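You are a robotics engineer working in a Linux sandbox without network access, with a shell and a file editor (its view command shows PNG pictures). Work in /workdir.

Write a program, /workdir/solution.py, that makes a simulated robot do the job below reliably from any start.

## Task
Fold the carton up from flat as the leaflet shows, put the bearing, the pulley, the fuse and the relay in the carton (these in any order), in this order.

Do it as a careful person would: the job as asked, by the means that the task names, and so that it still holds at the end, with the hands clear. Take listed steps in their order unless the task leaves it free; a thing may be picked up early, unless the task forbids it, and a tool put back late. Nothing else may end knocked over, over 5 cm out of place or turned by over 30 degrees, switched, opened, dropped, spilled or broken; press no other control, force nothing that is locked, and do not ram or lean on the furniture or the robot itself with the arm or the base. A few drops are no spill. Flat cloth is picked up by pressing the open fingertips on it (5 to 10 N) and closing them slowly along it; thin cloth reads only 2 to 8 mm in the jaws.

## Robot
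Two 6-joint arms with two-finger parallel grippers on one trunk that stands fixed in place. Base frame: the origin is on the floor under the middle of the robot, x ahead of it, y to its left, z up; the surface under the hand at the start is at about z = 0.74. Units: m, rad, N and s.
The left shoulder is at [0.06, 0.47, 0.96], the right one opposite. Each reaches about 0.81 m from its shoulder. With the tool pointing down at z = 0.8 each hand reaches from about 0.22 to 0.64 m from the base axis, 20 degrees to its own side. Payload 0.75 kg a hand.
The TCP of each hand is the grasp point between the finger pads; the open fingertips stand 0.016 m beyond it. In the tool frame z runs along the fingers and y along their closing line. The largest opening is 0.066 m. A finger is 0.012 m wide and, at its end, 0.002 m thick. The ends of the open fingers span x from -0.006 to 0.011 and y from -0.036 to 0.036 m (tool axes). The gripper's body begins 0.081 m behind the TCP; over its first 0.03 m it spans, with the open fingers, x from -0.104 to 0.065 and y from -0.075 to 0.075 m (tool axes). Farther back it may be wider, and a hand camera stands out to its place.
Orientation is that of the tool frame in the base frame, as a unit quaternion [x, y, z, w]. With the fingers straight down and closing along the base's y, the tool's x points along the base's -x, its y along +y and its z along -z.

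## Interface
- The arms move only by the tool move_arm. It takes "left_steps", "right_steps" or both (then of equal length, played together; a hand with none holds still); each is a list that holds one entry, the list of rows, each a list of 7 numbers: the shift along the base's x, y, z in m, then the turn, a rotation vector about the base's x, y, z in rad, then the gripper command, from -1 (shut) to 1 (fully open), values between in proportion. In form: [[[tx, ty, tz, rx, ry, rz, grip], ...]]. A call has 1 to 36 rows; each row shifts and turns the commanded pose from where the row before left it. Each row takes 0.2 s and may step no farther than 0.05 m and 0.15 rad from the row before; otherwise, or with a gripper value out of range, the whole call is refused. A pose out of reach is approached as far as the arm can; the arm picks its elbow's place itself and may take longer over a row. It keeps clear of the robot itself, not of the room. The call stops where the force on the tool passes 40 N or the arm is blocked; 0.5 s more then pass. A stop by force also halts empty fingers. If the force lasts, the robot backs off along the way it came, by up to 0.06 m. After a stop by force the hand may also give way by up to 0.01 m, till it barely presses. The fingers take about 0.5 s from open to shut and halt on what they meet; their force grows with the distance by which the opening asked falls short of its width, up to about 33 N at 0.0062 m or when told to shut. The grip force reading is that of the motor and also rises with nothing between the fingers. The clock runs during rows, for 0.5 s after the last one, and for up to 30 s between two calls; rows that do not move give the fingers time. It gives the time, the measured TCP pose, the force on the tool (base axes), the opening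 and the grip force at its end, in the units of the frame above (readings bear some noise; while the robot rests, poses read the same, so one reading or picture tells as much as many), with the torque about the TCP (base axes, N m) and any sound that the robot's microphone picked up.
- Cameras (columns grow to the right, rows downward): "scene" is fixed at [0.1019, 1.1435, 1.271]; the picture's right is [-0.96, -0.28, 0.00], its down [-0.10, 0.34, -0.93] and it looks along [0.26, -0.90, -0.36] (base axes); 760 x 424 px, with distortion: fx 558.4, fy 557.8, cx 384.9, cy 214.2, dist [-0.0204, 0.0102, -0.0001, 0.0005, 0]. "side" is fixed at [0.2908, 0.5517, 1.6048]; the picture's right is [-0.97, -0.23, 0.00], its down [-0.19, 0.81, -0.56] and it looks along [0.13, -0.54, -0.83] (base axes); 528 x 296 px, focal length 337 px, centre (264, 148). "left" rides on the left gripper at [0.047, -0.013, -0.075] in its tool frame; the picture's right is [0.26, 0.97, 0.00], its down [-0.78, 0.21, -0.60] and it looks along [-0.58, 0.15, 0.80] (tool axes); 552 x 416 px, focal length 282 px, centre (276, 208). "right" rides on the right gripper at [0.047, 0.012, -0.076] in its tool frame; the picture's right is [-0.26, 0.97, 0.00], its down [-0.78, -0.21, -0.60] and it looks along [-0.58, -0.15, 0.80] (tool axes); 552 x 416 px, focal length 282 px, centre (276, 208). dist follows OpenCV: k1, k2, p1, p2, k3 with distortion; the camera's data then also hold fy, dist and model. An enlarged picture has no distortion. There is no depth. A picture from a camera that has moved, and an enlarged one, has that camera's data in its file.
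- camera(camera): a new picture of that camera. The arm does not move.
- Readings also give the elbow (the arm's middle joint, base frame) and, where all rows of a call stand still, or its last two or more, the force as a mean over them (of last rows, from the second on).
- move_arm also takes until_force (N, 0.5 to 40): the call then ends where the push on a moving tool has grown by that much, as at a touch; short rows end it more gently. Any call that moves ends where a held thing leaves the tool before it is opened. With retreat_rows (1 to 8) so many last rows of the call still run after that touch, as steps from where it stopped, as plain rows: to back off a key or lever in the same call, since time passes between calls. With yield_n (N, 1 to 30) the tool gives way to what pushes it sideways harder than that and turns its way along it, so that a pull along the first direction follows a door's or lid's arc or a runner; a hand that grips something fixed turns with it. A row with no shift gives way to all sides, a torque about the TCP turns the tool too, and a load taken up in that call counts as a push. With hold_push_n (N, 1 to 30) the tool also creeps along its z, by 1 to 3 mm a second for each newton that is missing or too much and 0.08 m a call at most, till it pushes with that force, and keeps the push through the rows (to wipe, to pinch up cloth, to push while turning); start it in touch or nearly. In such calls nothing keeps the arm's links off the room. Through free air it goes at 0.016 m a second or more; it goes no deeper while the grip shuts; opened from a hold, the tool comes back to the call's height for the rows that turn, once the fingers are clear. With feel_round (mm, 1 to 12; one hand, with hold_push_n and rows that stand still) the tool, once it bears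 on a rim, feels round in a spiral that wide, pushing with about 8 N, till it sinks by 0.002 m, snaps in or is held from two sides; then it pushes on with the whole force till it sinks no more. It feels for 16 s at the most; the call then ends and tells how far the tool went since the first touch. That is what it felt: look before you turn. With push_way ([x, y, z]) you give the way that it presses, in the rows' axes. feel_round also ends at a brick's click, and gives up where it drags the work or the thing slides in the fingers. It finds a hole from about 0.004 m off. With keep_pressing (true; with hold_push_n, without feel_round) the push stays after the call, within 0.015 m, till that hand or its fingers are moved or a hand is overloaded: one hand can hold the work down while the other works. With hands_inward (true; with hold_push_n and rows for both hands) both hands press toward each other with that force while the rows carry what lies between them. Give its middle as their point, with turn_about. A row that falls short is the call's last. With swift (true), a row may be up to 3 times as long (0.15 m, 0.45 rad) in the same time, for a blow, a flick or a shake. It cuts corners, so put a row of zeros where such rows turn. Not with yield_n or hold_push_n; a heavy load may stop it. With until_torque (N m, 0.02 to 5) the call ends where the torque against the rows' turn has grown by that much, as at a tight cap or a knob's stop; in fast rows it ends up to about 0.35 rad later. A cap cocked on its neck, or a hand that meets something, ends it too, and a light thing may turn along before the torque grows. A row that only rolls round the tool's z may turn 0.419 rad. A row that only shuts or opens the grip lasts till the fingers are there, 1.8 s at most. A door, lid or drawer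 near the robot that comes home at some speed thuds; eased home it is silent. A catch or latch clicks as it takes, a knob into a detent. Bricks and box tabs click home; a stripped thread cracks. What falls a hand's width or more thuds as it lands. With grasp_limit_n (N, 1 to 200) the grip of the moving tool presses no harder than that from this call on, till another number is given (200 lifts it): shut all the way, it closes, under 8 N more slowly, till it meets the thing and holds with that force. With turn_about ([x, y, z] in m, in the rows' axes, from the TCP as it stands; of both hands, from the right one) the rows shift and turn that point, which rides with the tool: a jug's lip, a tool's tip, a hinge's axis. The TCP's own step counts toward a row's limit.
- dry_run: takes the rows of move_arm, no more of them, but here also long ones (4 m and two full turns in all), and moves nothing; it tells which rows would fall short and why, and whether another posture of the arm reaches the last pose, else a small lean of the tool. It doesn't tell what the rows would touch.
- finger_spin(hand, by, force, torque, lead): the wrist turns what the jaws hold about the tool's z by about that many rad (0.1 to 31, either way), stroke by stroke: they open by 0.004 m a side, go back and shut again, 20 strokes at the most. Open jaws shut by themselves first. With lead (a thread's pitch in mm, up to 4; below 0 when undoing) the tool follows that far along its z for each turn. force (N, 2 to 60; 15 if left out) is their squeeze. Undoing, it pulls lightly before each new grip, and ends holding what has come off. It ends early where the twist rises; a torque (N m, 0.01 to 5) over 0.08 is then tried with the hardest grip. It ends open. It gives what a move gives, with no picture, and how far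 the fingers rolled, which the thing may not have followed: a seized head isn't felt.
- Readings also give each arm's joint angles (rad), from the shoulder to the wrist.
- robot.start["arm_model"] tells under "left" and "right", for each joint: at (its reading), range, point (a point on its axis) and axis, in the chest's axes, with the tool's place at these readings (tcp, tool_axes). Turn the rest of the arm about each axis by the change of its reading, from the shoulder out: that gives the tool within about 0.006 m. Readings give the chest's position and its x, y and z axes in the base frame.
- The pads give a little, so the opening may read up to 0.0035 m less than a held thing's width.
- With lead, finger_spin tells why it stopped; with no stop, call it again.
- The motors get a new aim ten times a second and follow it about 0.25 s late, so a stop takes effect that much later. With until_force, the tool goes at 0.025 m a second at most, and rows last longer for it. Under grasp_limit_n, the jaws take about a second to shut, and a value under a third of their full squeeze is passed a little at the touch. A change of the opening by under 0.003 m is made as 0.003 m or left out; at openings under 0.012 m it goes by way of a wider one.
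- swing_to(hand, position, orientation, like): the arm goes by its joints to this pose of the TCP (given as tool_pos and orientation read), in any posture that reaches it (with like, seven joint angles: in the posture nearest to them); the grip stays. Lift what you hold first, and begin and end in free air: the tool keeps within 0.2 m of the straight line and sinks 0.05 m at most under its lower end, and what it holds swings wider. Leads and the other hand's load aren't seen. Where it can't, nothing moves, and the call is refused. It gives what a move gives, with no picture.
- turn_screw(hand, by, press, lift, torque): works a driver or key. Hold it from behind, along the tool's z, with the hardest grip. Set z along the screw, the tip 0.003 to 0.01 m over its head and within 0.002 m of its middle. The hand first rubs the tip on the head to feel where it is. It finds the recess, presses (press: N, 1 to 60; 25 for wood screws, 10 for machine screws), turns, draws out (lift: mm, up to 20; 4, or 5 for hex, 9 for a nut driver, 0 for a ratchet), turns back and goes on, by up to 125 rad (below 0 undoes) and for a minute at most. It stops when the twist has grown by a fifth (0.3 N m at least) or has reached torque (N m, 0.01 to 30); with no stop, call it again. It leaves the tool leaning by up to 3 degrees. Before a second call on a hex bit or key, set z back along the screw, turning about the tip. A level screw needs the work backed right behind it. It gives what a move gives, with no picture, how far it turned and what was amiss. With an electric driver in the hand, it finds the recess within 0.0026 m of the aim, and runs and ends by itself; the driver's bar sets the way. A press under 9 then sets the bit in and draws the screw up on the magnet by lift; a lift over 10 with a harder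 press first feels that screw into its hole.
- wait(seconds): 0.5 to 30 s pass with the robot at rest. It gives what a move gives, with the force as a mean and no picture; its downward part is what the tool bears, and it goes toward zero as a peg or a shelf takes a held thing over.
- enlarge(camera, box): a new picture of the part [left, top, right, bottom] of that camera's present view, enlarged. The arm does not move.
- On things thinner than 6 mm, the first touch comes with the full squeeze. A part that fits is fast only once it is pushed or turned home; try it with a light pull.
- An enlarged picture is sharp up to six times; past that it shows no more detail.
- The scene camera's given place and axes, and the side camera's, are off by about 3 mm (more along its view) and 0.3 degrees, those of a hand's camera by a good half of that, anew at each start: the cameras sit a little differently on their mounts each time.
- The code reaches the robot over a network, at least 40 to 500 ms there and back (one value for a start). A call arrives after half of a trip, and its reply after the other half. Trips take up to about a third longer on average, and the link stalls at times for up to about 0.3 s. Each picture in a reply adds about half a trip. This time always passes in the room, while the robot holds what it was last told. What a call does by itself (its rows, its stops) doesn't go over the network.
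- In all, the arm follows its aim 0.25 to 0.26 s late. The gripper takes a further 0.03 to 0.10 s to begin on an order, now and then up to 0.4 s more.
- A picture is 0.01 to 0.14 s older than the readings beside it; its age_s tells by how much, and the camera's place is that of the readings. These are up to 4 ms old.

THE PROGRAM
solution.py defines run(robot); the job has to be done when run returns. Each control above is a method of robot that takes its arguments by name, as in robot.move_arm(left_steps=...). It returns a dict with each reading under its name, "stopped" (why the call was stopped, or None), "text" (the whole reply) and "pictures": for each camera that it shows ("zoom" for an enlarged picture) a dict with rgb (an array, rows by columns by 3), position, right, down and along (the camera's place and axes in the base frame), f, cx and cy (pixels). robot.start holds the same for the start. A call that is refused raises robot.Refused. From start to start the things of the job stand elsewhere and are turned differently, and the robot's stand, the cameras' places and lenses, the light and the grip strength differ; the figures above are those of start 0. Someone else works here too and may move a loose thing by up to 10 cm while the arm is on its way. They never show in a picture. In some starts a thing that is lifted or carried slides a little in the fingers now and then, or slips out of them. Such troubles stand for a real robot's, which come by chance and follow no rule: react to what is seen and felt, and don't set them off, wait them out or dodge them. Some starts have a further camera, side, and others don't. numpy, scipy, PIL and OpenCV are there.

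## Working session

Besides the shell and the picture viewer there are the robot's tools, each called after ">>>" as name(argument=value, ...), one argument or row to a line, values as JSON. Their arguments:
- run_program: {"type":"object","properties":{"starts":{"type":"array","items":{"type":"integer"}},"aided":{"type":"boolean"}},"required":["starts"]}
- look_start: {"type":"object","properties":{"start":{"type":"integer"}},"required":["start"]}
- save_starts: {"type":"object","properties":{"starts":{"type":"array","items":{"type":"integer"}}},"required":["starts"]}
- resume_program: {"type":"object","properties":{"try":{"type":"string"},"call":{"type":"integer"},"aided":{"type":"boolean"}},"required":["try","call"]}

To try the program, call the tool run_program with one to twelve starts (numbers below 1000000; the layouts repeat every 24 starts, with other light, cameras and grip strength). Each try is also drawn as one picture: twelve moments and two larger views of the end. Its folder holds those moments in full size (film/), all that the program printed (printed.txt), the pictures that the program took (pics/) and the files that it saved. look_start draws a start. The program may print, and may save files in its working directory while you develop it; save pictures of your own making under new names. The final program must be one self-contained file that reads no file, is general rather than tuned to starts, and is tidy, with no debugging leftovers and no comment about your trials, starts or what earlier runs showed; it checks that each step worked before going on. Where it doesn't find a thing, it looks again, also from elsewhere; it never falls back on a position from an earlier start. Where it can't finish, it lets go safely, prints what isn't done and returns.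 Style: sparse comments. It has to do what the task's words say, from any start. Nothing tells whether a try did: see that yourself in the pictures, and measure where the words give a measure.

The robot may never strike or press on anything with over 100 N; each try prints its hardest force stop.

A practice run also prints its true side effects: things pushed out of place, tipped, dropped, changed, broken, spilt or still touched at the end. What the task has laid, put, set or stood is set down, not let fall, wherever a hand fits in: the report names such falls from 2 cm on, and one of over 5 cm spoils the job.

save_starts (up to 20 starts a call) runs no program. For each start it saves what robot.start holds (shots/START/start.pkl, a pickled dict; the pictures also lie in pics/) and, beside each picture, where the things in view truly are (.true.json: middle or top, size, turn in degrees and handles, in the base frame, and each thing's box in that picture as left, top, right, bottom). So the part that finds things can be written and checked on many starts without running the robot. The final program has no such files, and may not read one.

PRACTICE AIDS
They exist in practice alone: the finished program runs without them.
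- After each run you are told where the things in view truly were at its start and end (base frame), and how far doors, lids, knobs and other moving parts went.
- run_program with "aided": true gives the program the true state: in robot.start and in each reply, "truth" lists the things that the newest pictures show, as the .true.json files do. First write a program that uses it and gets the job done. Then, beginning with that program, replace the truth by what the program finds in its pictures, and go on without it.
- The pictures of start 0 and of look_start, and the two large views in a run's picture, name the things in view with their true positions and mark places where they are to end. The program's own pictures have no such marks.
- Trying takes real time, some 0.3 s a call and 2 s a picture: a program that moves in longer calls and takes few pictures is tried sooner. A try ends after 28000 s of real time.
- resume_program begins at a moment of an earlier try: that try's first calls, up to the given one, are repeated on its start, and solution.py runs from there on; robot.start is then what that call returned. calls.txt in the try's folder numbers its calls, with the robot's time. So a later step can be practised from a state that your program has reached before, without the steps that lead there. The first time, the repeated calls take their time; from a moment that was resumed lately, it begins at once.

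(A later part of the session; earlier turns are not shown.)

```bash
cd /workdir && cat src/c_robot.py src/d_bench.py
```

```text
def sidewise(arm, u, lean, tilt=0):
    """Fingers down and closing across the carton; the hand leans out to its own end, and by tilt away from the robot."""
    v = np.cross(Z, u)
    return tool_axes(-Z - arm.side * tan(lean) * u - tan(tilt) / cos(lean) * v, -arm.side * v)


def endwise(arm, u, lean, tilt=0):
    """As sidewise, but closing along the carton."""
    return tool_axes(-Z - arm.side * tan(lean) * u - tan(tilt) * np.cross(Z, u), -u)


def aimed_at(point, axes, distance, width=OPEN):
    """The pose from which the hand's camera sees the point clear of the fingers."""
    return point - axes @ (distance * unit([-0.27, 0, 0.96]) + [0.047, 0, -0.075]), axes, width


class Rig:
    """Both arms and their cameras."""

    def __init__(self, robot):
        self.robot = robot
        self.left, self.right = self.arms = Arm(robot.start, "left"), Arm(robot.start, "right")
        self.clicks, self.views = 0, {}

    def other(self, arm):
        return self.left if arm is self.right else self.right

    def take(self, reply):
        for arm in self.arms:
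            arm.read(reply)
        self.views.clear()
        self.clicks += sum(line.count("click") for line in reply["text"].split("\n") if line.startswith("heard"))
        return reply

    def view(self, arm):
        return View(self.robot.camera(camera=arm.name)["pictures"][arm.name], arm)

    def move(self, ways, step=0.035, swing=0.12, free=False, carrying=False):
        """Moves each arm of `ways` along its way. In free air the arms learn how far they miss."""
        before = {arm: arm.q.copy() for arm in ways}
        plans = {arm: arm.plan(way, step, swing) for arm, way in ways.items()}
        length = max(map(len, plans.values()))
        plans = {arm: plan + plan[-1:] * (length - len(plan)) for arm, plan in plans.items()}
        poses = {arm: arm.commands(plan) for arm, plan in plans.items()}
        done = 0
        while done < length:
            done = self.send(plans, poses, done, carrying)
        for arm in ways if free else ():
            arm.learn(abs(arm.q - before[arm]) > 0.01)

    def travel(self, goals, carrying=False):
        """Takes each hand up, over and down to its goal, a list of poses."""
        ways = {}
        for arm, way in goals.items():
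            arm.relax()
            (here, axes), (there, turned, width) = arm.target(), way[0]
            ways[arm] = [(np.maximum(here, ALOFT), axes, None), (np.maximum(there, ALOFT), turned, width), *way, STAY]
        self.move(ways, free=True, carrying=carrying)

    def send(self, plans, poses, first, carrying):
        """Plays as many stations from `first` on as one call takes; gives the next one to play."""
        rows, stations = {arm: [] for arm in plans}, []
        for index in range(first, len(next(iter(plans.values())))):
            steps = {arm: np.r_[poses[arm][index][0] - arm.command[0], turn_of(poses[arm][index][1] @ arm.command[1].T)]
                     for arm in plans}
            n = int(np.ceil(max(max(norm(s[:3]) / 0.049, norm(s[3:]) / 0.148, 0.1) for s in steps.values())))
            if len(stations) + n > 36:
                break
            stations += [index] * n
            for arm, step in steps.items():
                arm.command, (arm.aim, arm.width) = poses[arm][index], plans[arm][index]
                rows[arm] += [[*map(float, step / n), float(np.clip(2 * arm.width / OPEN - 1, -1, 1))]] * n
        try:
            reply = self.take(self.robot.move_arm(**{arm.name + "_steps": [rows[arm]] for arm in rows}))
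        except self.robot.Refused as refusal:
            raise Setback(f"a move was refused: {refusal}")
        reason = reply["stopped"]
        if not reason:
            return stations[-1] + 1
        row = re.search(r"row (\d+)", reason)
        reached = stations[min(int(row.group(1)), len(stations)) - 1] if row else first
        for arm in self.arms:
            if arm in plans or arm.name in reason:
                arm.command, arm.aim = arm.reading, arm.q.copy()
                arm.width = plans[arm][reached][1] if arm in plans else arm.width
        # Card that brushes both fingers passes for a held thing.
        if "left the tool" in reason and not carrying:
            return reached
        raise Setback(reason.split(";")[0])

    def touch_down(self, poses, force):
        """Lowers the hands to these poses and pushes down until the force reads this much; that stays on as their load."""
        ways = {arm: [pose] for arm, pose in poses.items()}
        while ways:
            for arm in ways:
                arm.push = arm.push - np.clip(force - arm.force[2], 3, 7) * Z
            self.move(ways, step=0.005)
            ways = {arm: [STAY] for arm in ways if arm.force[2] < force - 2 and norm(arm.push) < 45}
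        for arm in poses:
            if arm.force[2] < 0.6 * force:
                raise Setback("a fingertip found nothing to stand on")
            position, axes = arm.target()
            standing = arm.inverse(np.r_[position[:2], arm.pose()[0][2]], axes, arm.aim)
            arm.aim, arm.load, arm.push = standing, arm.aim + arm.effort(arm.aim) - standing, NONE


class Sighting:
    """Where one hand's camera saw the flat blank, in the camera's own axes, and how surely."""

    def __init__(self, carton, view, state, matches):
        (axes, *_), (origin, *_) = carton.frames(state)
        panel, points, pixels, normal = matches
        self.view, self.mark = view, points.mean(0)
        middle = origin + axes @ self.mark
        self.seen = view.axes.T @ (middle - view.position), view.axes.T @ axes
        spokes = carton.placed(state, panel, points) - middle
        shown = [view.project(middle + view.axes @ d[:3] + spokes @ turn(view.axes @ d[3:]).T) for d in 1e-5 * np.eye(7, 6, -1)]
        slope = np.sum((np.array(shown[1:]) - shown[0]) * normal, 2) / 1.5e-5
        self.weight = np.linalg.inv(np.linalg.cholesky(np.linalg.inv(slope @ slope.T) + np.diag([7e-4] * 3 + [2e-3] * 3) ** 2))

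    def misfit(self, axes, origin):
        view = self.view
        return self.weight @ np.r_[self.seen[0] - view.axes.T @ (origin + axes @ self.mark - view.position),
                                   turn_of(self.seen[1] @ axes.T @ view.axes)]


def calibrate(arms, carton, sightings):
    """Finds the joints' zero errors, the cameras' seats and the blank's pose that agree with all sightings."""
    spread = np.tile([0.025, 0.015, 0.015, 0.04, 0.03, 0.03] + [0.0012] * 3 + [0.003] * 3, len(arms))

    def errors(guess):
        state = {**carton.state, **dict(zip(carton.POSE, guess[:3] * [0.01, 0.01, 1] + pose))}
        (axes, *_), (origin, *_) = carton.frames(state)
        for arm, values in zip(arms, (guess[3:] * spread).reshape(-1, 12)):
            arm.offset, arm.mount = values[:6], values[6:]
        for s in sightings:
            s.view.place(s.view.arm.offset, s.view.arm.mount)
        return state, np.array([s.misfit(axes, origin) for s in sightings]).reshape(-1, 6)

    pose = np.array([carton[key] for key in carton.POSE])
    fit = least_squares(lambda guess: np.r_[errors(guess)[1].ravel(), guess[3:], guess[:3] / 2],
                        np.zeros(3 + len(spread)), loss="soft_l1", f_scale=2, ftol=1e-4)
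    carton.state, misses = errors(fit.x)
    return np.linalg.norm(misses, axis=1)


class Bench:
    """The robot and what it knows of the things on its table."""

    def __init__(self, robot):
        self.robot, self.rig, self.carton, self.parts = robot, Rig(robot), Carton(), parts()
        self.table_edge, self.free = None, None

    def look_pose(self, arm):
        end = self.carton.point(arm.side * 0.17, 0, 0)
        end[:2] = np.clip(end[0], 0.37, 0.47), -arm.side * np.clip(-arm.side * end[1], 0.14, 0.26)
        return aimed_at(end, sidewise(arm, -Y, 25), 0.25)

    def withdraw(self):
        """Opens the hands a little and takes them clear, by turns in case they are in each other's way."""
        waiting = list(self.rig.arms)
        for arm in self.rig.arms * 4:
            if arm not in waiting:
                continue
            try:
                arm.relax()
                position, axes = arm.pose()
                if position[2] < ALOFT[2] - 0.01:
                    back = position - 0.03 * axes[:, 2]
                    self.rig.move({arm: [(position, axes, min(arm.opening + 0.012, OPEN)), STAY, STAY, (back, None, None)]})
                self.rig.travel({arm: [self.look_pose(arm)]})
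                waiting.remove(arm)
            except Setback:
                continue

    def insist(self, what, step, *arguments, tries=4):
        for _ in range(tries):
            try:
                return step(*arguments)
            except Setback as setback:
                print(f"{what}: {setback}")
                self.withdraw()
        raise Setback(f"gave up trying to {what}")

    def find_blank(self):
        """Finds the flat blank, and from it how the arms' readings are off."""
        rig, carton, sightings = self.rig, self.carton, []
        scene = View(self.robot.camera(camera="scene")["pictures"]["scene"])
        state = carton.search_pose([scene], {**carton.state, "x": 0.45, "y": 0, "yaw": 0}, 0.2, 90, 0.02)
        carton.state = carton.refine([scene], carton.search_pose([scene], state, 0.024, 8, 0.008), carton.POSE, (5, 3, 2))[0]
        for hold, lean, back, distance in ((sidewise, 25, 0, 0.25), (endwise, 40, 0, 0.24), (endwise, 12, 0.06, 0.21),
                                           (sidewise, 10, 0, 0.19), (sidewise, 35, 0.06, 0.3)):
            ends = {arm: np.minimum(carton.point(arm.side * 0.17, 0, 0), [0.47, 1, 1]) - back * X for arm in rig.arms}
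            for arm, end in ends.items():
                end[1] = -arm.side * max(-arm.side * end[1], 0.14)
            rig.travel({arm: [aimed_at(end, hold(arm, -Y, lean), distance)] for arm, end in ends.items()})
            for view in map(rig.view, rig.arms):
                state = carton.search_pose([view], carton.state, 0.07, 12, 0.01)
                state, (matches,), share = carton.refine([view], state, {**carton.POSE, "z": 0.02, "roll": 5, "pitch": 5},
                                                         (24, 16, 10, 6, 4, 3))
                if share > 0.8 and len(matches[0]) > 60:
                    sightings.append(Sighting(carton, view, state, matches))
            misses = calibrate(rig.arms, carton, sightings)
        sightings = [s for s, miss in zip(sightings, misses) if miss < 5]
        if len(sightings) < len(misses):
            calibrate(rig.arms, carton, sightings)
        if min(sum(s.view.arm is arm for s in sightings) for arm in rig.arms) < 3:
            raise Setback("the blank was not seen alike from all sides")

    def look(self, arms, *doubts):
        """Brings the carton's pose up to date, and the creases in doubt; each doubt lists the settings to try."""
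        rig, carton = self.rig, self.carton
        if not set(arms) <= set(rig.views):
            rig.travel({arm: [self.look_pose(arm)] for arm in arms})
            rig.views = {arm: rig.view(arm) for arm in arms}
        views, creases = [rig.views[arm] for arm in arms], {key: 20 for choices in doubts for key in choices[0]}
        freedom = {**carton.POSE, **dict.fromkeys(list(carton.PANELS)[1:], 3), **creases, "z": 0.001, "roll": 0.4, "pitch": 0.4}
        for reach, swing in (0.02, 8), (0.13, 45):
            state = carton.state
            for again in False, True:
                for choices in doubts:
                    state = carton.search_creases(views, state, choices)
                if not again:
                    state = carton.refine(views, carton.search_pose(views, state, reach, swing, 0.01), carton.POSE, (16, 8, 5))[0]
            state, _, share = carton.refine(views, state, freedom, (8, 5, 3, 3))
            if share > 0.7:
                carton.state.update({key: state[key] for key in [*carton.POSE, *creases]})
                return
        raise Setback("the carton is not where it was looked for")
```

```bash
cd /workdir && cat src/e_fold.py
```

```text
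class Finger:
    """One fingertip, steered in mm and N along the carton's u (counted toward the hand's own end), its v, and up."""

    def __init__(self, folder, arm, axes, width=0, toward=None):
        self.folder, self.rig, self.carton, self.arm = folder, folder.rig, folder.carton, arm
        self.axes, self.width, self.ground = axes, width, folder.ground[arm]
        self.toward = None if toward is None else self.vector(*toward, 0)

    def vector(self, u, v, up):
        return self.arm.side * u * self.carton.u + v * self.carton.v + up * Z

    def point(self, u, v, height):
        return self.carton.point(0, 0, self.ground) + self.vector(u, v, height) / 1000

    def pose(self, u, v, height, width=None, axes=None):
        self.width, self.axes = self.width if width is None else width, self.axes if axes is None else axes
        return tip_at(self.point(u, v, height), self.axes, self.width / 1000, self.toward)

    def reach(self, *points):
        self.rig.travel({self.arm: [self.pose(*point) for point in points]})

    def go(self, *points, push=NONE, step=20):
        """The holding hand meanwhile pushes back."""
        ways, holder = {self.arm: [self.pose(*point) for point in points]}, self.folder.holder
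        self.arm.push = self.vector(*push)
        if holder:
            holder.push, ways[holder] = -0.6 * self.arm.push * [1, 1, 0], [STAY]
        self.rig.move(ways, step / 1000)

    def plant(self, u, v):
        """Stands the tip on the table."""
        self.reach((u, v, 10))
        self.rig.touch_down({self.arm: self.pose(u, v, 0)}, 15)
        self.arm.relax()
        self.ground = self.folder.ground[self.arm] = self.arm.tip(self.toward)[2] - TABLE


def polar(radius, degrees):
    return radius * np.array([cos(degrees), sin(degrees)])


class Folder:
    """Folds the carton. One hand holds it down while the other works."""

    def __init__(self, bench):
        self.bench, self.rig, self.carton = bench, bench.rig, bench.carton
        self.ground = dict.fromkeys(self.rig.arms, 0.002)

    @property
    def holder(self):
        return next((arm for arm in self.rig.arms if arm.holding), None)

    def press(self, spots, lean):
        """Stands each hand's shut fingers on the card at (u, v), and presses."""
        fingers = {}
        for arm, spot in spots.items():
            for tilt in 0, -4, -8:
                fingers[arm] = Finger(self, arm, sidewise(arm, self.carton.u, lean, tilt))
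                if arm.stretch(*fingers[arm].pose(*spot, 0)[:2]) < 0.52:
                    break
        self.rig.travel({arm: [fingers[arm].pose(*spot, 14)] for arm, spot in spots.items()})
        self.rig.touch_down({arm: fingers[arm].pose(*spot, 2) for arm, spot in spots.items()}, 17)

    def hold(self, arm, u, v, lean):
        self.press({arm: (u, v)}, lean)
        arm.holding = True

    def shift(self, x):
        """Slides the carton by its flat ends to the middle of the table, square to the robot and this far from it."""
        rig, carton = self.rig, self.carton
        for _ in range(4):
            self.bench.look(rig.arms)
            middle, goal, yaw = carton.point(0, 0, 0), np.array([x, 0, TABLE]), carton["yaw"]
            if abs(middle[0] - x) < 0.008 and abs(middle[1]) < 0.015 and abs(yaw) < 4:
                return
            self.press(dict.fromkeys(rig.arms, (160, -10)), 22)
            ways, shares = {}, np.linspace(0, 1, 2 + int(abs(yaw) / 5))[1:]
            for arm in rig.arms:
                (position, axes), spoke = arm.target(), arm.tip() - middle
                shifts = [t * (goal - middle) + turn(np.radians(-t * yaw) * Z) @ spoke - spoke for t in shares]
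                ways[arm] = [(position + shift, axes, None) for shift in shifts]
                arm.push = 7 * unit(shifts[-1] - ([NONE] + shifts)[-2])
            rig.move(ways, 0.008)
            rig.move({arm: [(way[-1][0] + 1.4 * (way[-1][0] - arm.pose()[0]) * [1, 1, 0], None, None)] for arm, way in ways.items()}, 0.004)
            carton.state.update(x=x, y=0, yaw=0)
        raise Setback("the carton does not slide into place")

    def lift_ear(self, arm, sv):
        """Pushes on the edge of a flat ear, so that friction takes it up."""
        finger, v = Finger(self, arm, endwise(arm, self.carton.u, 14), 66, (1, 0)), sv * 100
        finger.plant(192, v)
        finger.go((186.5, v, 0), (186.5, v, 0), push=(-11, 0, -2))
        for angles in (3, 6, 10, 14), (18, 22, 26), (30, 34, 38, 42):
            finger.go(*[(114.7 + 71.5 * cos(a), v, 71.5 * sin(a)) for a in angles],
                      push=(-11 * cos(angles[1]), 0, -11 * sin(angles[1])), step=4)
        finger.go((181, v, 55), (205, v, 40))

    def pull_wall(self, arm, sv):
        """Takes the lifted ear in the jaws and turns the wall up by it."""
        rig, v = self.rig, sv * 105
        finger = Finger(self, arm, endwise(arm, self.carton.u, 42), 66, (1, 0))
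        finger.reach((205, v, 20))
        finger.go((200, v, 5), (166, v, 7))
        rig.move({arm: [(None, None, 0)] * 3})
        if arm.opening < 0.0008:
            raise Setback("the ear is not in the jaws")
        rig.travel({rig.other(arm): [self.bench.look_pose(rig.other(arm))]})
        (position, axes), crease, most = arm.target(), finger.point(0, sv * 77, 1), 45 if sv < 0 else 60
        turns = [turn(np.radians(sv * a) * self.carton.u) for a in [*range(5, most + 1, 5), *np.linspace(most, 0.6 * (most - 14), 4)]]
        rig.move({arm: [(crease + r @ (position - crease), r @ axes, None) for r in turns]})
        position, axes = arm.target()
        rig.move({arm: [(None, None, 0.05)] * 3 + [(position - 0.06 * axes[:, 2] + 0.02 * Z, None, None)]})

    def on_ear(self, sv, angle, along, up, off=0):
        """The point beside an ear at this angle, so far along it, up its wall and off its outer face."""
        wall, (out, inward) = self.carton["wall", sv], polar(along, angle) + polar(off, angle - 90)
        return 114.7 + out, sv * (77 + up * cos(wall) - inward * sin(wall)), up * sin(wall) + inward * cos(wall)

    def flatten_ear(self, arm, sv):
        finger = Finger(self, arm, sidewise(arm, self.carton.u, 15))
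        finger.reach(self.on_ear(sv, 40, 56, 14))
        finger.go(*[self.on_ear(sv, angle, 56, 14) for angle in (20, 10, 0, -3)], step=8)
        finger.go(self.on_ear(sv, 30, 56, 14))

    def overfold_wall(self, arm, sv, u):
        """Gets a finger under the wall and lays it nearly onto the base, as it springs halfway back."""
        start = self.carton["wall", sv]
        finger = Finger(self, arm, sidewise(arm, self.carton.u, 32, sv * 8), 66, (0, sv))

        def behind(angle):
            if angle <= 80:
                below = np.interp(angle, [min(start, 79), 80], [max(57 * sin(start) - 7, 8), 11])
                return (u, sv * (77 + 57 * cos(angle) + 1.5 * sin(angle) - 0.2 * below), 57 * sin(angle) - below + 3,
                        np.interp(angle, [min(start, 69), 70], [66, 45]))
            out, up = polar(np.interp(angle, [125, 160], [46, 48]), angle) + polar(2, angle - 90)
            return u, sv * (77 + out), up + 4.5, 45

        finger.reach((u, sv * (90 + 57 * cos(start)), behind(start)[2]))
        finger.go(behind(start))
        for angle in 30, 45, 60, 80, 100, 115, 130, 142, 152, 160, 166:
            if angle > start:
                push = 0, -sv * (7 if angle <= 80 else 8 * sin(angle)), 4 * cos(angle) if angle < 135 else -10 if angle < 150 else -16
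                finger.go(behind(max(start, angle - 7)), behind(angle), push=push, step=6)
                if angle > 50:
                    arm.strain()
        arm.relax()
        finger.go((u, sv * 45, 33), (u, sv * 70, 48), (u, sv * 100, 48))

    def raise_wall(self, sv):
        rig, look, carton, wall, ear = self.rig, self.bench.look, self.carton, ("wall", sv), ("ear", 1, sv)
        right, doubts = [rig.right], (between(wall, 0, 100), between(ear, -45, 45))
        look(rig.arms, *doubts)
        self.shift(max(0.425, self.bench.table_edge + 0.112) if sv < 0 else 0.39)
        if carton[wall] < 9:
            if carton[ear] < 11:
                self.hold(rig.left, 135, sv * 100, 20)
                look(right)
                self.lift_ear(rig.right, sv)
                look(right, between(ear, 0, 45))
                if carton[ear] < 9:
                    raise Setback("the ear slipped off the finger")
            self.pull_wall(rig.right, sv)
            look(rig.arms, between(wall, 0, 45), between(ear, 0, 45))
            if carton[wall] < 9:
                raise Setback("the wall did not come up with its ear")
        if carton[wall] < 35 and carton[ear] > 12:
            self.flatten_ear(rig.right, sv)
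            look(right, between(wall, 0, 45), between(ear, 0, 45))
        arm, u = (rig.right, -40) if sv < 0 else (rig.left, 80)
        self.hold(rig.other(arm), 10 - u, -sv * 35, 28)
        self.overfold_wall(arm, sv, u)
        carton.state.update({wall: 84, ear: -33, ("ear", -1, sv): -33})
        look(rig.arms, *doubts, between(("ear", -1, sv), -45, 10))
        if carton[wall] < 76:
            raise Setback("the wall sprang too far back")

    def fold_ear(self, arm, sv):
        finger, start = Finger(self, arm, sidewise(arm, self.carton.u, 15)), int(self.carton["ear", arm.side, sv])
        finger.reach(self.on_ear(sv, start - 20, 52, 33, 12))
        angles = *range(start - 5, 100, 20), *range(110, 171, 10), 130, 110, 90, 70
        finger.go(*[self.on_ear(sv, angle, 52, 33, 12) for angle in angles], step=15)
        self.carton.state["ear", arm.side, sv] = 83

    def fold_ears(self, arm):
        rig, look, carton = self.rig, self.bench.look, self.carton
        doubts = [between(("ear", arm.side, sv), -45, 85) for sv in SIDES]
        look(rig.arms, *doubts)
        self.hold(rig.other(arm), 47, 0, 23)
        look([arm])
        for sv in SIDES:
            if carton["ear", arm.side, sv] < 50:
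                self.fold_ear(arm, sv)
        look([arm], *doubts)
        if min(carton["ear", arm.side, sv] for sv in SIDES) < 50:
            raise Setback("an ear still stands out")
        carton.state.update({("ear", arm.side, sv): 80 for sv in SIDES})

    def right_wall(self, arm, sv):
        """Pushes a wall upright again; folding its ears has let it sink back."""
        finger = Finger(self, arm, sidewise(arm, self.carton.u, 20))
        finger.reach((85, sv * 106, 43))
        finger.go((85, sv * 76, 43), push=(0, -3 * sv, 0), step=8)
        finger.go((85, sv * 100, 43), step=10)

    def lift_flap(self, arm):
        """Pushes on the edge of a flat end, so that friction takes it up, and curls it."""
        finger, start = Finger(self, arm, endwise(arm, self.carton.u, 14), 66, (1, 0)), self.carton["top", arm.side]

        def edge(angle):
            outer = min(max(angle - start, 0) / 3, 6)
            out, up = polar(61, outer) + polar(np.interp(angle, [44, 60], [59, 54]), outer + angle)
            return 118 + out, 0, up

        finger.plant(244, 0)
        finger.go(*[edge(max(start - 5, 0))] * 2, push=(-10, 0, -2))
        for angles in (2, 5, 8, 12, 16), (20, 24, 28), (33, 38, 44):
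            push = -10 * cos(angles[1] + 3), 0, -10 * sin(angles[1] + 3)
            finger.go(*[edge(max(start - 5, angle)) for angle in angles], push=push, step=5)
        finger.go(*map(edge, (50, 56, 64)), push=(-7, 0, -3), step=5)
        finger.go((226, 0, 56), (258, 0, 38))

    def roll_end(self, arm):
        """One finger rolls the end up and over; the other then backs it while the tabs are worked into their slots."""
        rig, u = self.rig, self.carton.u
        finger = Finger(self, arm, None, 15, (-1, 0))

        def at(out, height, width, lean):
            return 118 + out, 0, height, width, endwise(arm, u, lean)

        def astride(inner, outer_height):
            return at(*inner, np.hypot(inner[0], outer_height - inner[1]), np.degrees(np.arctan2(inner[1] - outer_height, -inner[0])))

        def rolled(angle, outer_height, length):
            return astride(np.array([-7.3, 57]) - polar(length, angle) + polar(1.5, angle + 90), outer_height)

        def rock(leans, width, push=NONE):
            position, axes = arm.target()
            arm.push, tip = push, position + 0.016 * axes[:, 2]
            rig.move({arm: [(tip - 0.016 * r[:, 2], r, width) for r in (endwise(arm, u, lean) for lean in leans)]})

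        if self.carton["outer", arm.side] < 25:
            edge = polar(61, self.carton["outer", arm.side]) + polar(59, self.carton["outer", arm.side] + self.carton["top", arm.side])
            lean, below = np.interp(edge[1], [14, 30], [12, 33]), np.array([-3, -11])
            finger.reach(at(edge[0] + 20, max(edge[1] - 11, 12), 15, lean))
            finger.go(at(*edge + below, 15, lean), step=8)
            arc = np.linspace(np.degrees(np.arctan2(edge[1], edge[0])), 48, 5)[1:]
            finger.go(*[at(*polar(113, a) + below, np.interp(a, [28, 48], [15, 50]), max(lean, 0.73 * a)) for a in arc],
                      push=(-2, 0, 0), step=8)
        else:
            finger.reach(at(50, 90, 66, 40))
        finger.go(at(40, 86, 66, 40), at(-20, 86, 66, 40), push=(-2, 0, 0), step=12)
        finger.go(at(-40, 84, 66, 40), astride((-47, 76), 36), push=(-3, 0, 0), step=12)
        finger.go(rolled(-12, 36, 43), rolled(0, 36, 43), push=(-2, 0, -3), step=12)
        finger.go(rolled(15, 32, 43), rolled(30, 27, 45), push=(-1, 0, -5), step=12)
        finger.go(rolled(45, 22, 46), rolled(62, 17, 47), push=(0, 0, -2), step=12)
        clicks = rig.clicks
        for _ in range(4):
            rock((-3, 0, 3, 6, 8, 8), 0)
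            if arm.opening < 0.0105:
                break
            rock((3, -3), arm.opening + 0.004)
        for lean in -4, -8, -12, -16, -20:
            heard = rig.clicks - clicks
            rock([lean], 0, -4 * Z)
            if heard >= 2:
                break
        rock([lean] * 3, 0.033)
        rock([0], 0.033)
        return rig.clicks - clicks

    def close_end(self, arm):
        rig, look, carton = self.rig, self.bench.look, self.carton
        outer, top, inner = ((name, arm.side) for name in ("outer", "top", "inner"))
        shapes = [(0, angle, 0) for angle in range(0, 61, 5)] + [(a, 72, 37) for a in range(20, 76, 5)] + [(90, 82, 97)]
        shapes, curled = [dict(zip((outer, top, inner), shape)) for shape in shapes], between(top, 0, 60)
        look(rig.arms, shapes)
        self.hold(rig.other(arm), 47, 0, 23)
        if carton[outer] < 15:
            carton.state.update({outer: 0, inner: 0})
            look([arm], curled)
            if carton[top] < 18:
                self.lift_flap(arm)
                look([arm], curled)
                if carton[top] < 14:
                    raise Setback("the end slipped off the finger")
        for sv in SIDES:
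            self.right_wall(arm, sv)
        look([arm], *[between(("wall", sv), 70, 95) for sv in SIDES])
        clicks = self.roll_end(arm)
        look(rig.arms, shapes)
        if clicks < 2:
            raise Setback("the tabs did not click home")
        carton.state.update(shapes[-1])

    def fold(self):
        rig, insist = self.rig, self.bench.insist
        for sv, name in (-1, "front"), (1, "back"):
            insist(f"raise the {name} wall", self.raise_wall, sv)
        insist("slide the carton onto the table", self.shift, max(0.39, self.bench.table_edge + 0.085))
        for arm in rig.arms:
            insist(f"fold the {arm.name} ears in", self.fold_ears, arm)
        for arm in rig.arms:
            insist(f"roll the {arm.name} end over", self.close_end, arm)
```

```bash
cd /workdir && cat src/b_vision.py
```

```text
class View:
    """A picture with its camera, and its pixels sorted into card (1), table (-1) and the rest (0)."""

    def __init__(self, picture, arm=None):
        self.picture, self.arm = picture, arm
        self.position = np.array(picture["position"])
        self.axes = np.column_stack([picture["right"], picture["down"], picture["along"]])
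        if arm:
            position, axes = arm.reading
            self.q, self.on_tool = arm.q.copy(), (axes.T @ (self.position - position), axes.T @ self.axes)
            self.place(arm.offset, arm.mount)
        self.rgb = cv2.GaussianBlur(picture["rgb"].astype(np.float32), (0, 0), 0.8)
        red, blue, self.light = self.rgb[..., 0], self.rgb[..., 2], self.rgb.max(2)
        self.warmth = red - blue
        chroma = cv2.GaussianBlur(self.warmth / (red + blue + 10), (0, 0), 0.7)
        lit = self.light > 55
        cool = lit & (chroma < np.percentile(chroma[lit], 5) + 0.1)
        # Overexposure takes the colour out.
        self.chroma = chroma - min(np.median(chroma[cool]), -0.03) + np.interp(red, [240, 252], [0, 0.09])
        self.level = np.median(self.light[cool])
        card = (self.chroma > 0.28) & (self.light > 0.62 * self.level)
        self.kind = card - ((self.chroma < 0.13) & (self.light > 0.3 * self.level)) * 1.0

    def place(self, offset, mount):
        position, axes = self.arm.forward(self.q + offset)[:2]
        self.position = position + axes @ (self.on_tool[0] + mount[:3])
        self.axes = axes @ turn(mount[3:]) @ self.on_tool[1]

    def project(self, points):
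        c, local = self.picture, (points - self.position) @ self.axes
        depth = np.maximum(local[..., 2], 0.01)
        x, y = local[..., 0] / depth, local[..., 1] / depth
        if "dist" in c:
            k1, k2, p1, p2, k3 = c["dist"]
            r = np.minimum(x * x + y * y, 1.5)
            gain = 1 + r * (k1 + r * (k2 + r * k3))
            x, y = x * gain + 2 * p1 * x * y + p2 * (r + 2 * x * x), y * gain + 2 * p2 * x * y + p1 * (r + 2 * y * y)
        return np.stack([c["cx"] + c["f"] * x, c["cy"] + c.get("fy", c["f"]) * y], -1) - 0.5

    def ground(self, pixel, height):
        """The point at this height over the table that a hand's camera shows at the pixel."""
        c = self.picture
        ray = self.axes @ [(pixel[0] + 0.5 - c["cx"]) / c["f"], (pixel[1] + 0.5 - c["cy"]) / c["f"], 1]
        return self.position + ray * (TABLE + height - self.position[2]) / ray[2]

    @staticmethod
    def sample(image, pixels, order=0, outside=0.0):
        return map_coordinates(image, [pixels[..., 1], pixels[..., 0]], order=order, cval=outside)

    def kind_at(self, points):
        return self.sample(self.kind, self.project(points))

    def cover(self, polygons):
        mask = np.zeros(self.light.shape, np.uint8)
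        for corners in polygons:
            cv2.fillPoly(mask, [np.clip(self.project(corners), -4000, 4000).round().astype(np.int32)], 1)
        return mask


# The blank's own axes: u along it to the robot's right, v across it away from the robot.
THICK = 0.003
WALL_AT, WALL = 0.077, 0.057
EAR_AT, EAR = 0.1147, 0.0718
END_AT, END, END_TOP, FLAP_EDGE = 0.118, 0.0573, 0.0073, 0.238
SIDES = (-1, 1)


def blank_panels():
    """name: (parent, a point of the crease, its axis, outline), lengths in mm."""
    def both(half):
        return half + [(u, -v) for u, v in half[::-1]]

    panels = {"base": (None, (0, 0), Z, both([(-118, 77), (118, 77)]))}
    for sv in SIDES:
        panels["wall", sv] = ("base", (0, 77 * sv), sv * X,
                              np.array([(-114.7, 77), (-114.7, 133.8), (114.7, 133.8), (114.7, 77)]) * (1, sv))
        for su in SIDES:
            ear = [(114.7, 78.5), (114.7, 131.8), (162, 129), (186.5, 116.5), (186.5, 83), (182, 78.5)]
            panels["ear", su, sv] = (("wall", sv), (114.7 * su, 0), -su * Y, np.array(ear) * (su, sv))
    for su in SIDES:
        parent = "base"
        inner = [(182.6, 72.7), (238, 70.3), (238, 54), (241, 53), (241, 27), (238, 26)]
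        for name, half in (("outer", [(118, 78.5), (175.3, 78.5)]), ("top", [(175.3, 73), (182.6, 72.7)]),
                           ("inner", inner)):
            panels[name, su] = (parent, (half[0][0] * su, 0), -su * Y, np.array(both(half)) * (su, 1))
            parent = name, su
    return panels


def between(crease, low, high):
    return [{crease: angle} for angle in range(low, high + 1, 5)]


class Carton:
    """The carton's pose and crease angles (m and degrees), fitted to its outline in pictures."""

    PANELS = blank_panels()
    POSE = {"x": 1.0, "y": 1.0, "yaw": 300.0}

    def __init__(self):
        self.state = dict.fromkeys(["x", "y", "yaw", "z", "roll", "pitch"] + list(self.PANELS), 0.0)
        self.corners = [np.c_[np.array(p[3]) / 1000, np.zeros(len(p[3]))] for p in self.PANELS.values()]
        marks = []
        for index, corners in enumerate(self.corners):
            following = np.roll(corners, -1, 0)
            sense = np.sign(np.cross(corners, following)[:, 2].sum())
            for a, b in zip(corners, following):
                n = int(norm(b - a) / 0.005) if norm(b - a) > 0.008 else 0
                marks += [(index, a + (k + 0.5) / n * (b - a), sense * np.cross(unit(b - a), Z)) for k in range(n)]
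        self.panel, self.marks, self.outward = map(np.array, zip(*marks))

    def __getitem__(self, key):
        return self.state[key]

    @property
    def u(self):
        return np.array([sin(self["yaw"]), -cos(self["yaw"]), 0])

    @property
    def v(self):
        return np.cross(Z, self.u)

    def point(self, u, v, height):
        return np.array([self["x"], self["y"], TABLE + height]) + u * self.u + v * self.v

    def local(self, point):
        shift = point - self.point(0, 0, 0)
        return np.array([shift @ self.u, shift @ self.v, shift[2]])

    def frames(self, state):
        frames = {None: (turn(np.radians([state["roll"], state["pitch"], 0])) @ turn(np.radians(state["yaw"] - 90) * Z),
                         np.array([state["x"], state["y"], TABLE + THICK / 2 + state["z"]]))}
        folds = turn([np.radians(state[name]) * panel[2] for name, panel in self.PANELS.items()])
        for fold, (name, (parent, crease, _, _)) in zip(folds, self.PANELS.items()):
            (r, t), crease = frames[parent], np.array([*crease, 0]) / 1000
            frames[name] = r @ fold, t + r @ (crease - fold @ crease)
        return tuple(map(np.array, zip(*list(frames.values())[1:])))

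    def polygons(self, state):
        return [corners @ r.T + t for corners, r, t in zip(self.corners, *self.frames(state))]

    def placed(self, state, panel, points):
        r, t = self.frames(state)
        return np.einsum("nij,nj->ni", r[panel], points) + t[panel]

    def probes(self, state, margin, every=1):
        """Points just inside and just outside the panels' edges."""
        panel, marks, out = self.panel[::every], self.marks[::every], self.outward[::every] * margin
        return self.placed(state, np.r_[panel, panel], np.r_[marks - out, marks + out]).reshape(2, -1, 3)

    @staticmethod
    def support(views, probes):
        total = 0
        for view in views:
            inside, outside = view.kind_at(probes)
            total = total + (np.minimum(inside, 0) + (inside > 0) * (outside < 0)).sum(-1)
        return total

    def search_pose(self, views, state, reach, swing, step):
        shifts = np.array([(x, y, 0) for x, y in itertools.product(np.arange(-reach, reach + 1e-6, step), repeat=2)])
        best = -np.inf, state
        for yaw in state["yaw"] + np.linspace(-swing, swing, 2 * int(np.ceil(swing / step / 300)) + 1):
            probes = self.probes({**state, "yaw": yaw}, step, 2)
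            score = self.support(views, probes[:, None] + shifts[:, None]) - np.linalg.norm(shifts, axis=1) * 20
            x, y, _ = shifts[score.argmax()]
            if score.max() > best[0]:
                best = score.max(), {**state, "x": state["x"] + x, "y": state["y"] + y, "yaw": yaw}
        return best[1]

    def search_creases(self, views, state, choices):
        """The state with the best of these settings of its creases."""
        trials = [{**state, **choice} for choice in choices]
        score = self.support(views, np.stack([self.probes(trial, 0.004) for trial in trials], 1))
        return trials[np.argmax(score - [sum(abs(c[key] - state[key]) for key in c) / 100 for c in choices])]

    def find_edges(self, view, state, reach):
        """Matches for the outline's marks: panel, point on it, pixel, normal. Also the count in clear view."""
        r = self.frames(state)[0][self.panel]
        middle, out = self.placed(state, self.panel, self.marks), np.einsum("nij,nj->ni", r, self.outward)
        facing = np.sign(np.sum(r[..., 2] * (view.position - middle), 1))
        cut_seen = np.sum(out * (view.position - middle), 1) > 0
        rise = (facing * np.where(cut_seen, 0.3, 1) * THICK / 2)[:, None]
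        points = middle + rise * r[..., 2]
        pixels = view.project(points)
        along = view.project(points + 1e-3 * np.cross(r[..., 2], out)) - pixels
        normal = along[:, ::-1] * (1, -1) / np.maximum(np.linalg.norm(along, axis=1, keepdims=True), 1e-6)
        normal *= np.sign(np.sum(normal * (view.project(points + 1e-3 * out) - pixels), 1))[:, None]
        outline = view.sample(view.cover(self.polygons(state)), pixels + 3 * normal, outside=1) == 0
        shifts = np.arange(-reach, reach + 0.1, 0.25)

        def profile(image, shift, order=0):
            return view.sample(image, pixels[:, None] + (shifts + shift)[:, None] * normal[:, None], order)

        drop = profile(view.warmth, -1, 1) - profile(view.warmth, 1, 1)
        drop *= (profile(view.kind, -3) > 0) & (profile(view.kind, 4.5) < 0)
        best = (drop * np.exp(-0.5 * (shifts / reach) ** 2)).argmax(1)
        good = outline & (drop.max(1) > 8) & (best > 0) & (best < len(shifts) - 1)
        clear = outline & (view.sample(view.kind, pixels - 3 * normal) * view.sample(view.kind, pixels + 4 * normal) != 0)
        matches = self.panel, self.marks + rise * Z, pixels + shifts[best, None] * normal, normal
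        return [m[good] for m in matches], int((clear | good).sum())

    def misfit(self, view, state, matches):
        panel, points, pixels, normal = matches
        return np.sum((view.project(self.placed(state, panel, points)) - pixels) * normal, 1)

    def refine(self, views, state, freedom, reaches):
        """The best state, with each key of `freedom` held about that near to where it is; matches; their share."""
        start, scale = np.array([state[key] for key in freedom]), np.array(list(freedom.values()))
        size = np.array([0.001 if key in ("x", "y", "z") else 1.0 for key in freedom])

        def changed(step):
            return {**state, **dict(zip(freedom, start + step * size))}

        def errors(step):
            now = changed(step)
            return np.concatenate([self.misfit(v, now, m) for v, (m, _) in zip(views, found)])

        step = np.zeros(len(start))
        for reach in reaches:
            found = [self.find_edges(view, changed(step), reach) for view in views]
            for _ in range(3):
                miss = errors(step)
                slope = np.array([errors(step + 0.05 * e) - miss for e in np.eye(len(step))]).T / 0.05
                weight, prior = 0.15 / (1 + (miss / max(0.7, reach / 5)) ** 2), (size / scale) ** 2
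                step = step - np.linalg.solve((slope.T * weight) @ slope + np.diag(prior),
                                              (slope.T * weight) @ miss + prior * step)
        close = int((abs(errors(step)) < 1.5).sum())
        return changed(step), [m for m, _ in found], close / max(60, sum(n for _, n in found))


def disc(radius, *heights):
    return np.array([(radius * cos(a), radius * sin(a), h) for a in range(0, 360, 15) for h in heights]) / 1000


def block(length, width, *heights):
    return np.array(list(itertools.product((-length / 2, length / 2), (-width / 2, width / 2), heights))) / 1000


CELL = 0.004
GRID = np.stack(np.meshgrid(np.arange(0.12, 0.86, CELL), np.arange(-0.7, 0.7, CELL), [TABLE], indexing="ij"), -1)[:, :, 0]


def around(image, radius):
    """Means over discs of GRID."""
    n = round(radius / CELL)
    kernel = np.hypot(*np.mgrid[-n:n + 1, -n:n + 1]) <= n
    return cv2.filter2D(image.astype(np.float32), -1, kernel / kernel.sum())


class Part:
    """A loose part: its body, what may stick out of that, its width in the jaws, and where it was last seen."""

    def __init__(self, name, body, trim, width):
        self.name, self.body, self.trim, self.width = name, body, trim, width
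        self.round = len(body) > 8
        self.place, self.yaw, self.packed = None, 0.0, False

    def match(self, view, evidence, place, yaw, reach):
        """How well the silhouette fits near this place, and where."""
        body, trim = (view.project(place + shape @ turn(np.radians(yaw) * Z).T) for shape in (self.body, self.trim))
        middle = place + self.body.mean(0)
        scale = view.picture["f"] / norm(middle - view.position)
        half, reach, centre = int(0.065 * scale), int(reach * scale), view.project(middle)
        mask = np.zeros((2, 2 * half + 1, 2 * half + 1), np.uint8)
        for layer, pixels in zip(mask, (body, trim)):
            cv2.fillConvexPoly(layer, cv2.convexHull(np.int32(np.clip(pixels - centre + half, -999, 999) * 16)), 1, shift=4)
        depth, gap = (cv2.distanceTransform(m, cv2.DIST_L2, 3) for m in (mask[0], 1 - mask[0]))
        inside = mask[0] * np.where(depth < 0.005 * scale, 1, 0.3)
        rim = (gap > 1.5) & (gap < 1.5 + 0.006 * scale) & (mask[1] == 0)
        template = (inside / inside.sum() - rim / max(rim.sum(), 1)).astype(np.float32) / 2
        size = 2 * (half + reach) + 1
        crop = cv2.warpAffine(evidence, np.c_[np.eye(2), half + reach - centre], (size, size))
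        _, score, _, best = cv2.minMaxLoc(cv2.matchTemplate(crop, template, cv2.TM_CCORR))
        return score, view.ground(centre + best - reach, middle[2] - TABLE) - self.body.mean(0), yaw

    def fit(self, view, evidence, place):
        best = 0, place, 0
        for turns, reach in (range(0, 180, 15), 0.016), (range(-9, 10, 3), 0.006):
            best = max((self.match(view, evidence, best[1], best[2] + t, reach) for t in ([0] if self.round else turns)),
                       key=lambda fit: fit[0])
        band, rim = (np.median(view.sample(view.light, view.project(best[1] + disc(r, 20.5)), 1)) for r in (17.5, 22))
        mistaken = self.round and (band < 0.7 * rim) != (self.name == "bearing")
        return best[0] - 0.3 * mistaken, *best[1:]


def parts():
    return [Part("bearing", disc(23.5, 20.5), disc(24.5, 0, 20), 0.047),
            Part("pulley", np.r_[disc(25, 20), disc(14, 31)], disc(26, 0, 20), 0.05),
            Part("fuse", block(50, 40, 0, 29), block(82, 17, 10, 19), 0.04),
            Part("relay", block(43, 34, 0, 32), block(76, 34, 0, 32), 0.034)]


def spot_parts(view, parts):
    """{part: (score, place, yaw)} for those that this view of a hand's camera shows."""
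    dark = cv2.morphologyEx(np.uint8((view.light < 0.62 * view.level) & (view.chroma > 0.08)), cv2.MORPH_OPEN, np.ones((5, 5)))
    patches = cv2.connectedComponents(dark)[1]
    clear = ~(np.isin(patches, patches[-1]) & (patches > 0))
    blue = np.interp(view.chroma, [-0.14, -0.07, 0.08, 0.12, 0.3, 0.38], [1, -1, -1, 0.2, 0.2, -0.7])
    pale = np.interp(view.chroma, [0.06, 0.12, 0.3, 0.38], [-1, 1, 1, -1])
    found = {}
    for evidence, colour in (np.float32(blue * clear), "blue"), (np.float32(pale * clear), "pale"):
        above = view.sample(evidence, view.project(GRID + 0.018 * Z)) > 0.3
        promise = around(above, 0.016) - around(above, 0.056)
        for _ in range(6):
            cell = np.unravel_index(promise.argmax(), promise.shape)
            if promise[cell] < 0.25:
                break
            promise[np.linalg.norm(GRID - GRID[cell], axis=-1) < 0.04] = 0
            fits = {p: p.fit(view, evidence, GRID[cell]) for p in parts if (p.name == "relay") == (colour == "blue")}
            part = max(fits, key=lambda p: fits[p][0])
            if fits[part][0] > found.get(part, [0.66])[0] and norm(fits[part][1] - view.position) < 0.55:
                found[part] = fits[part]
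    return found
```

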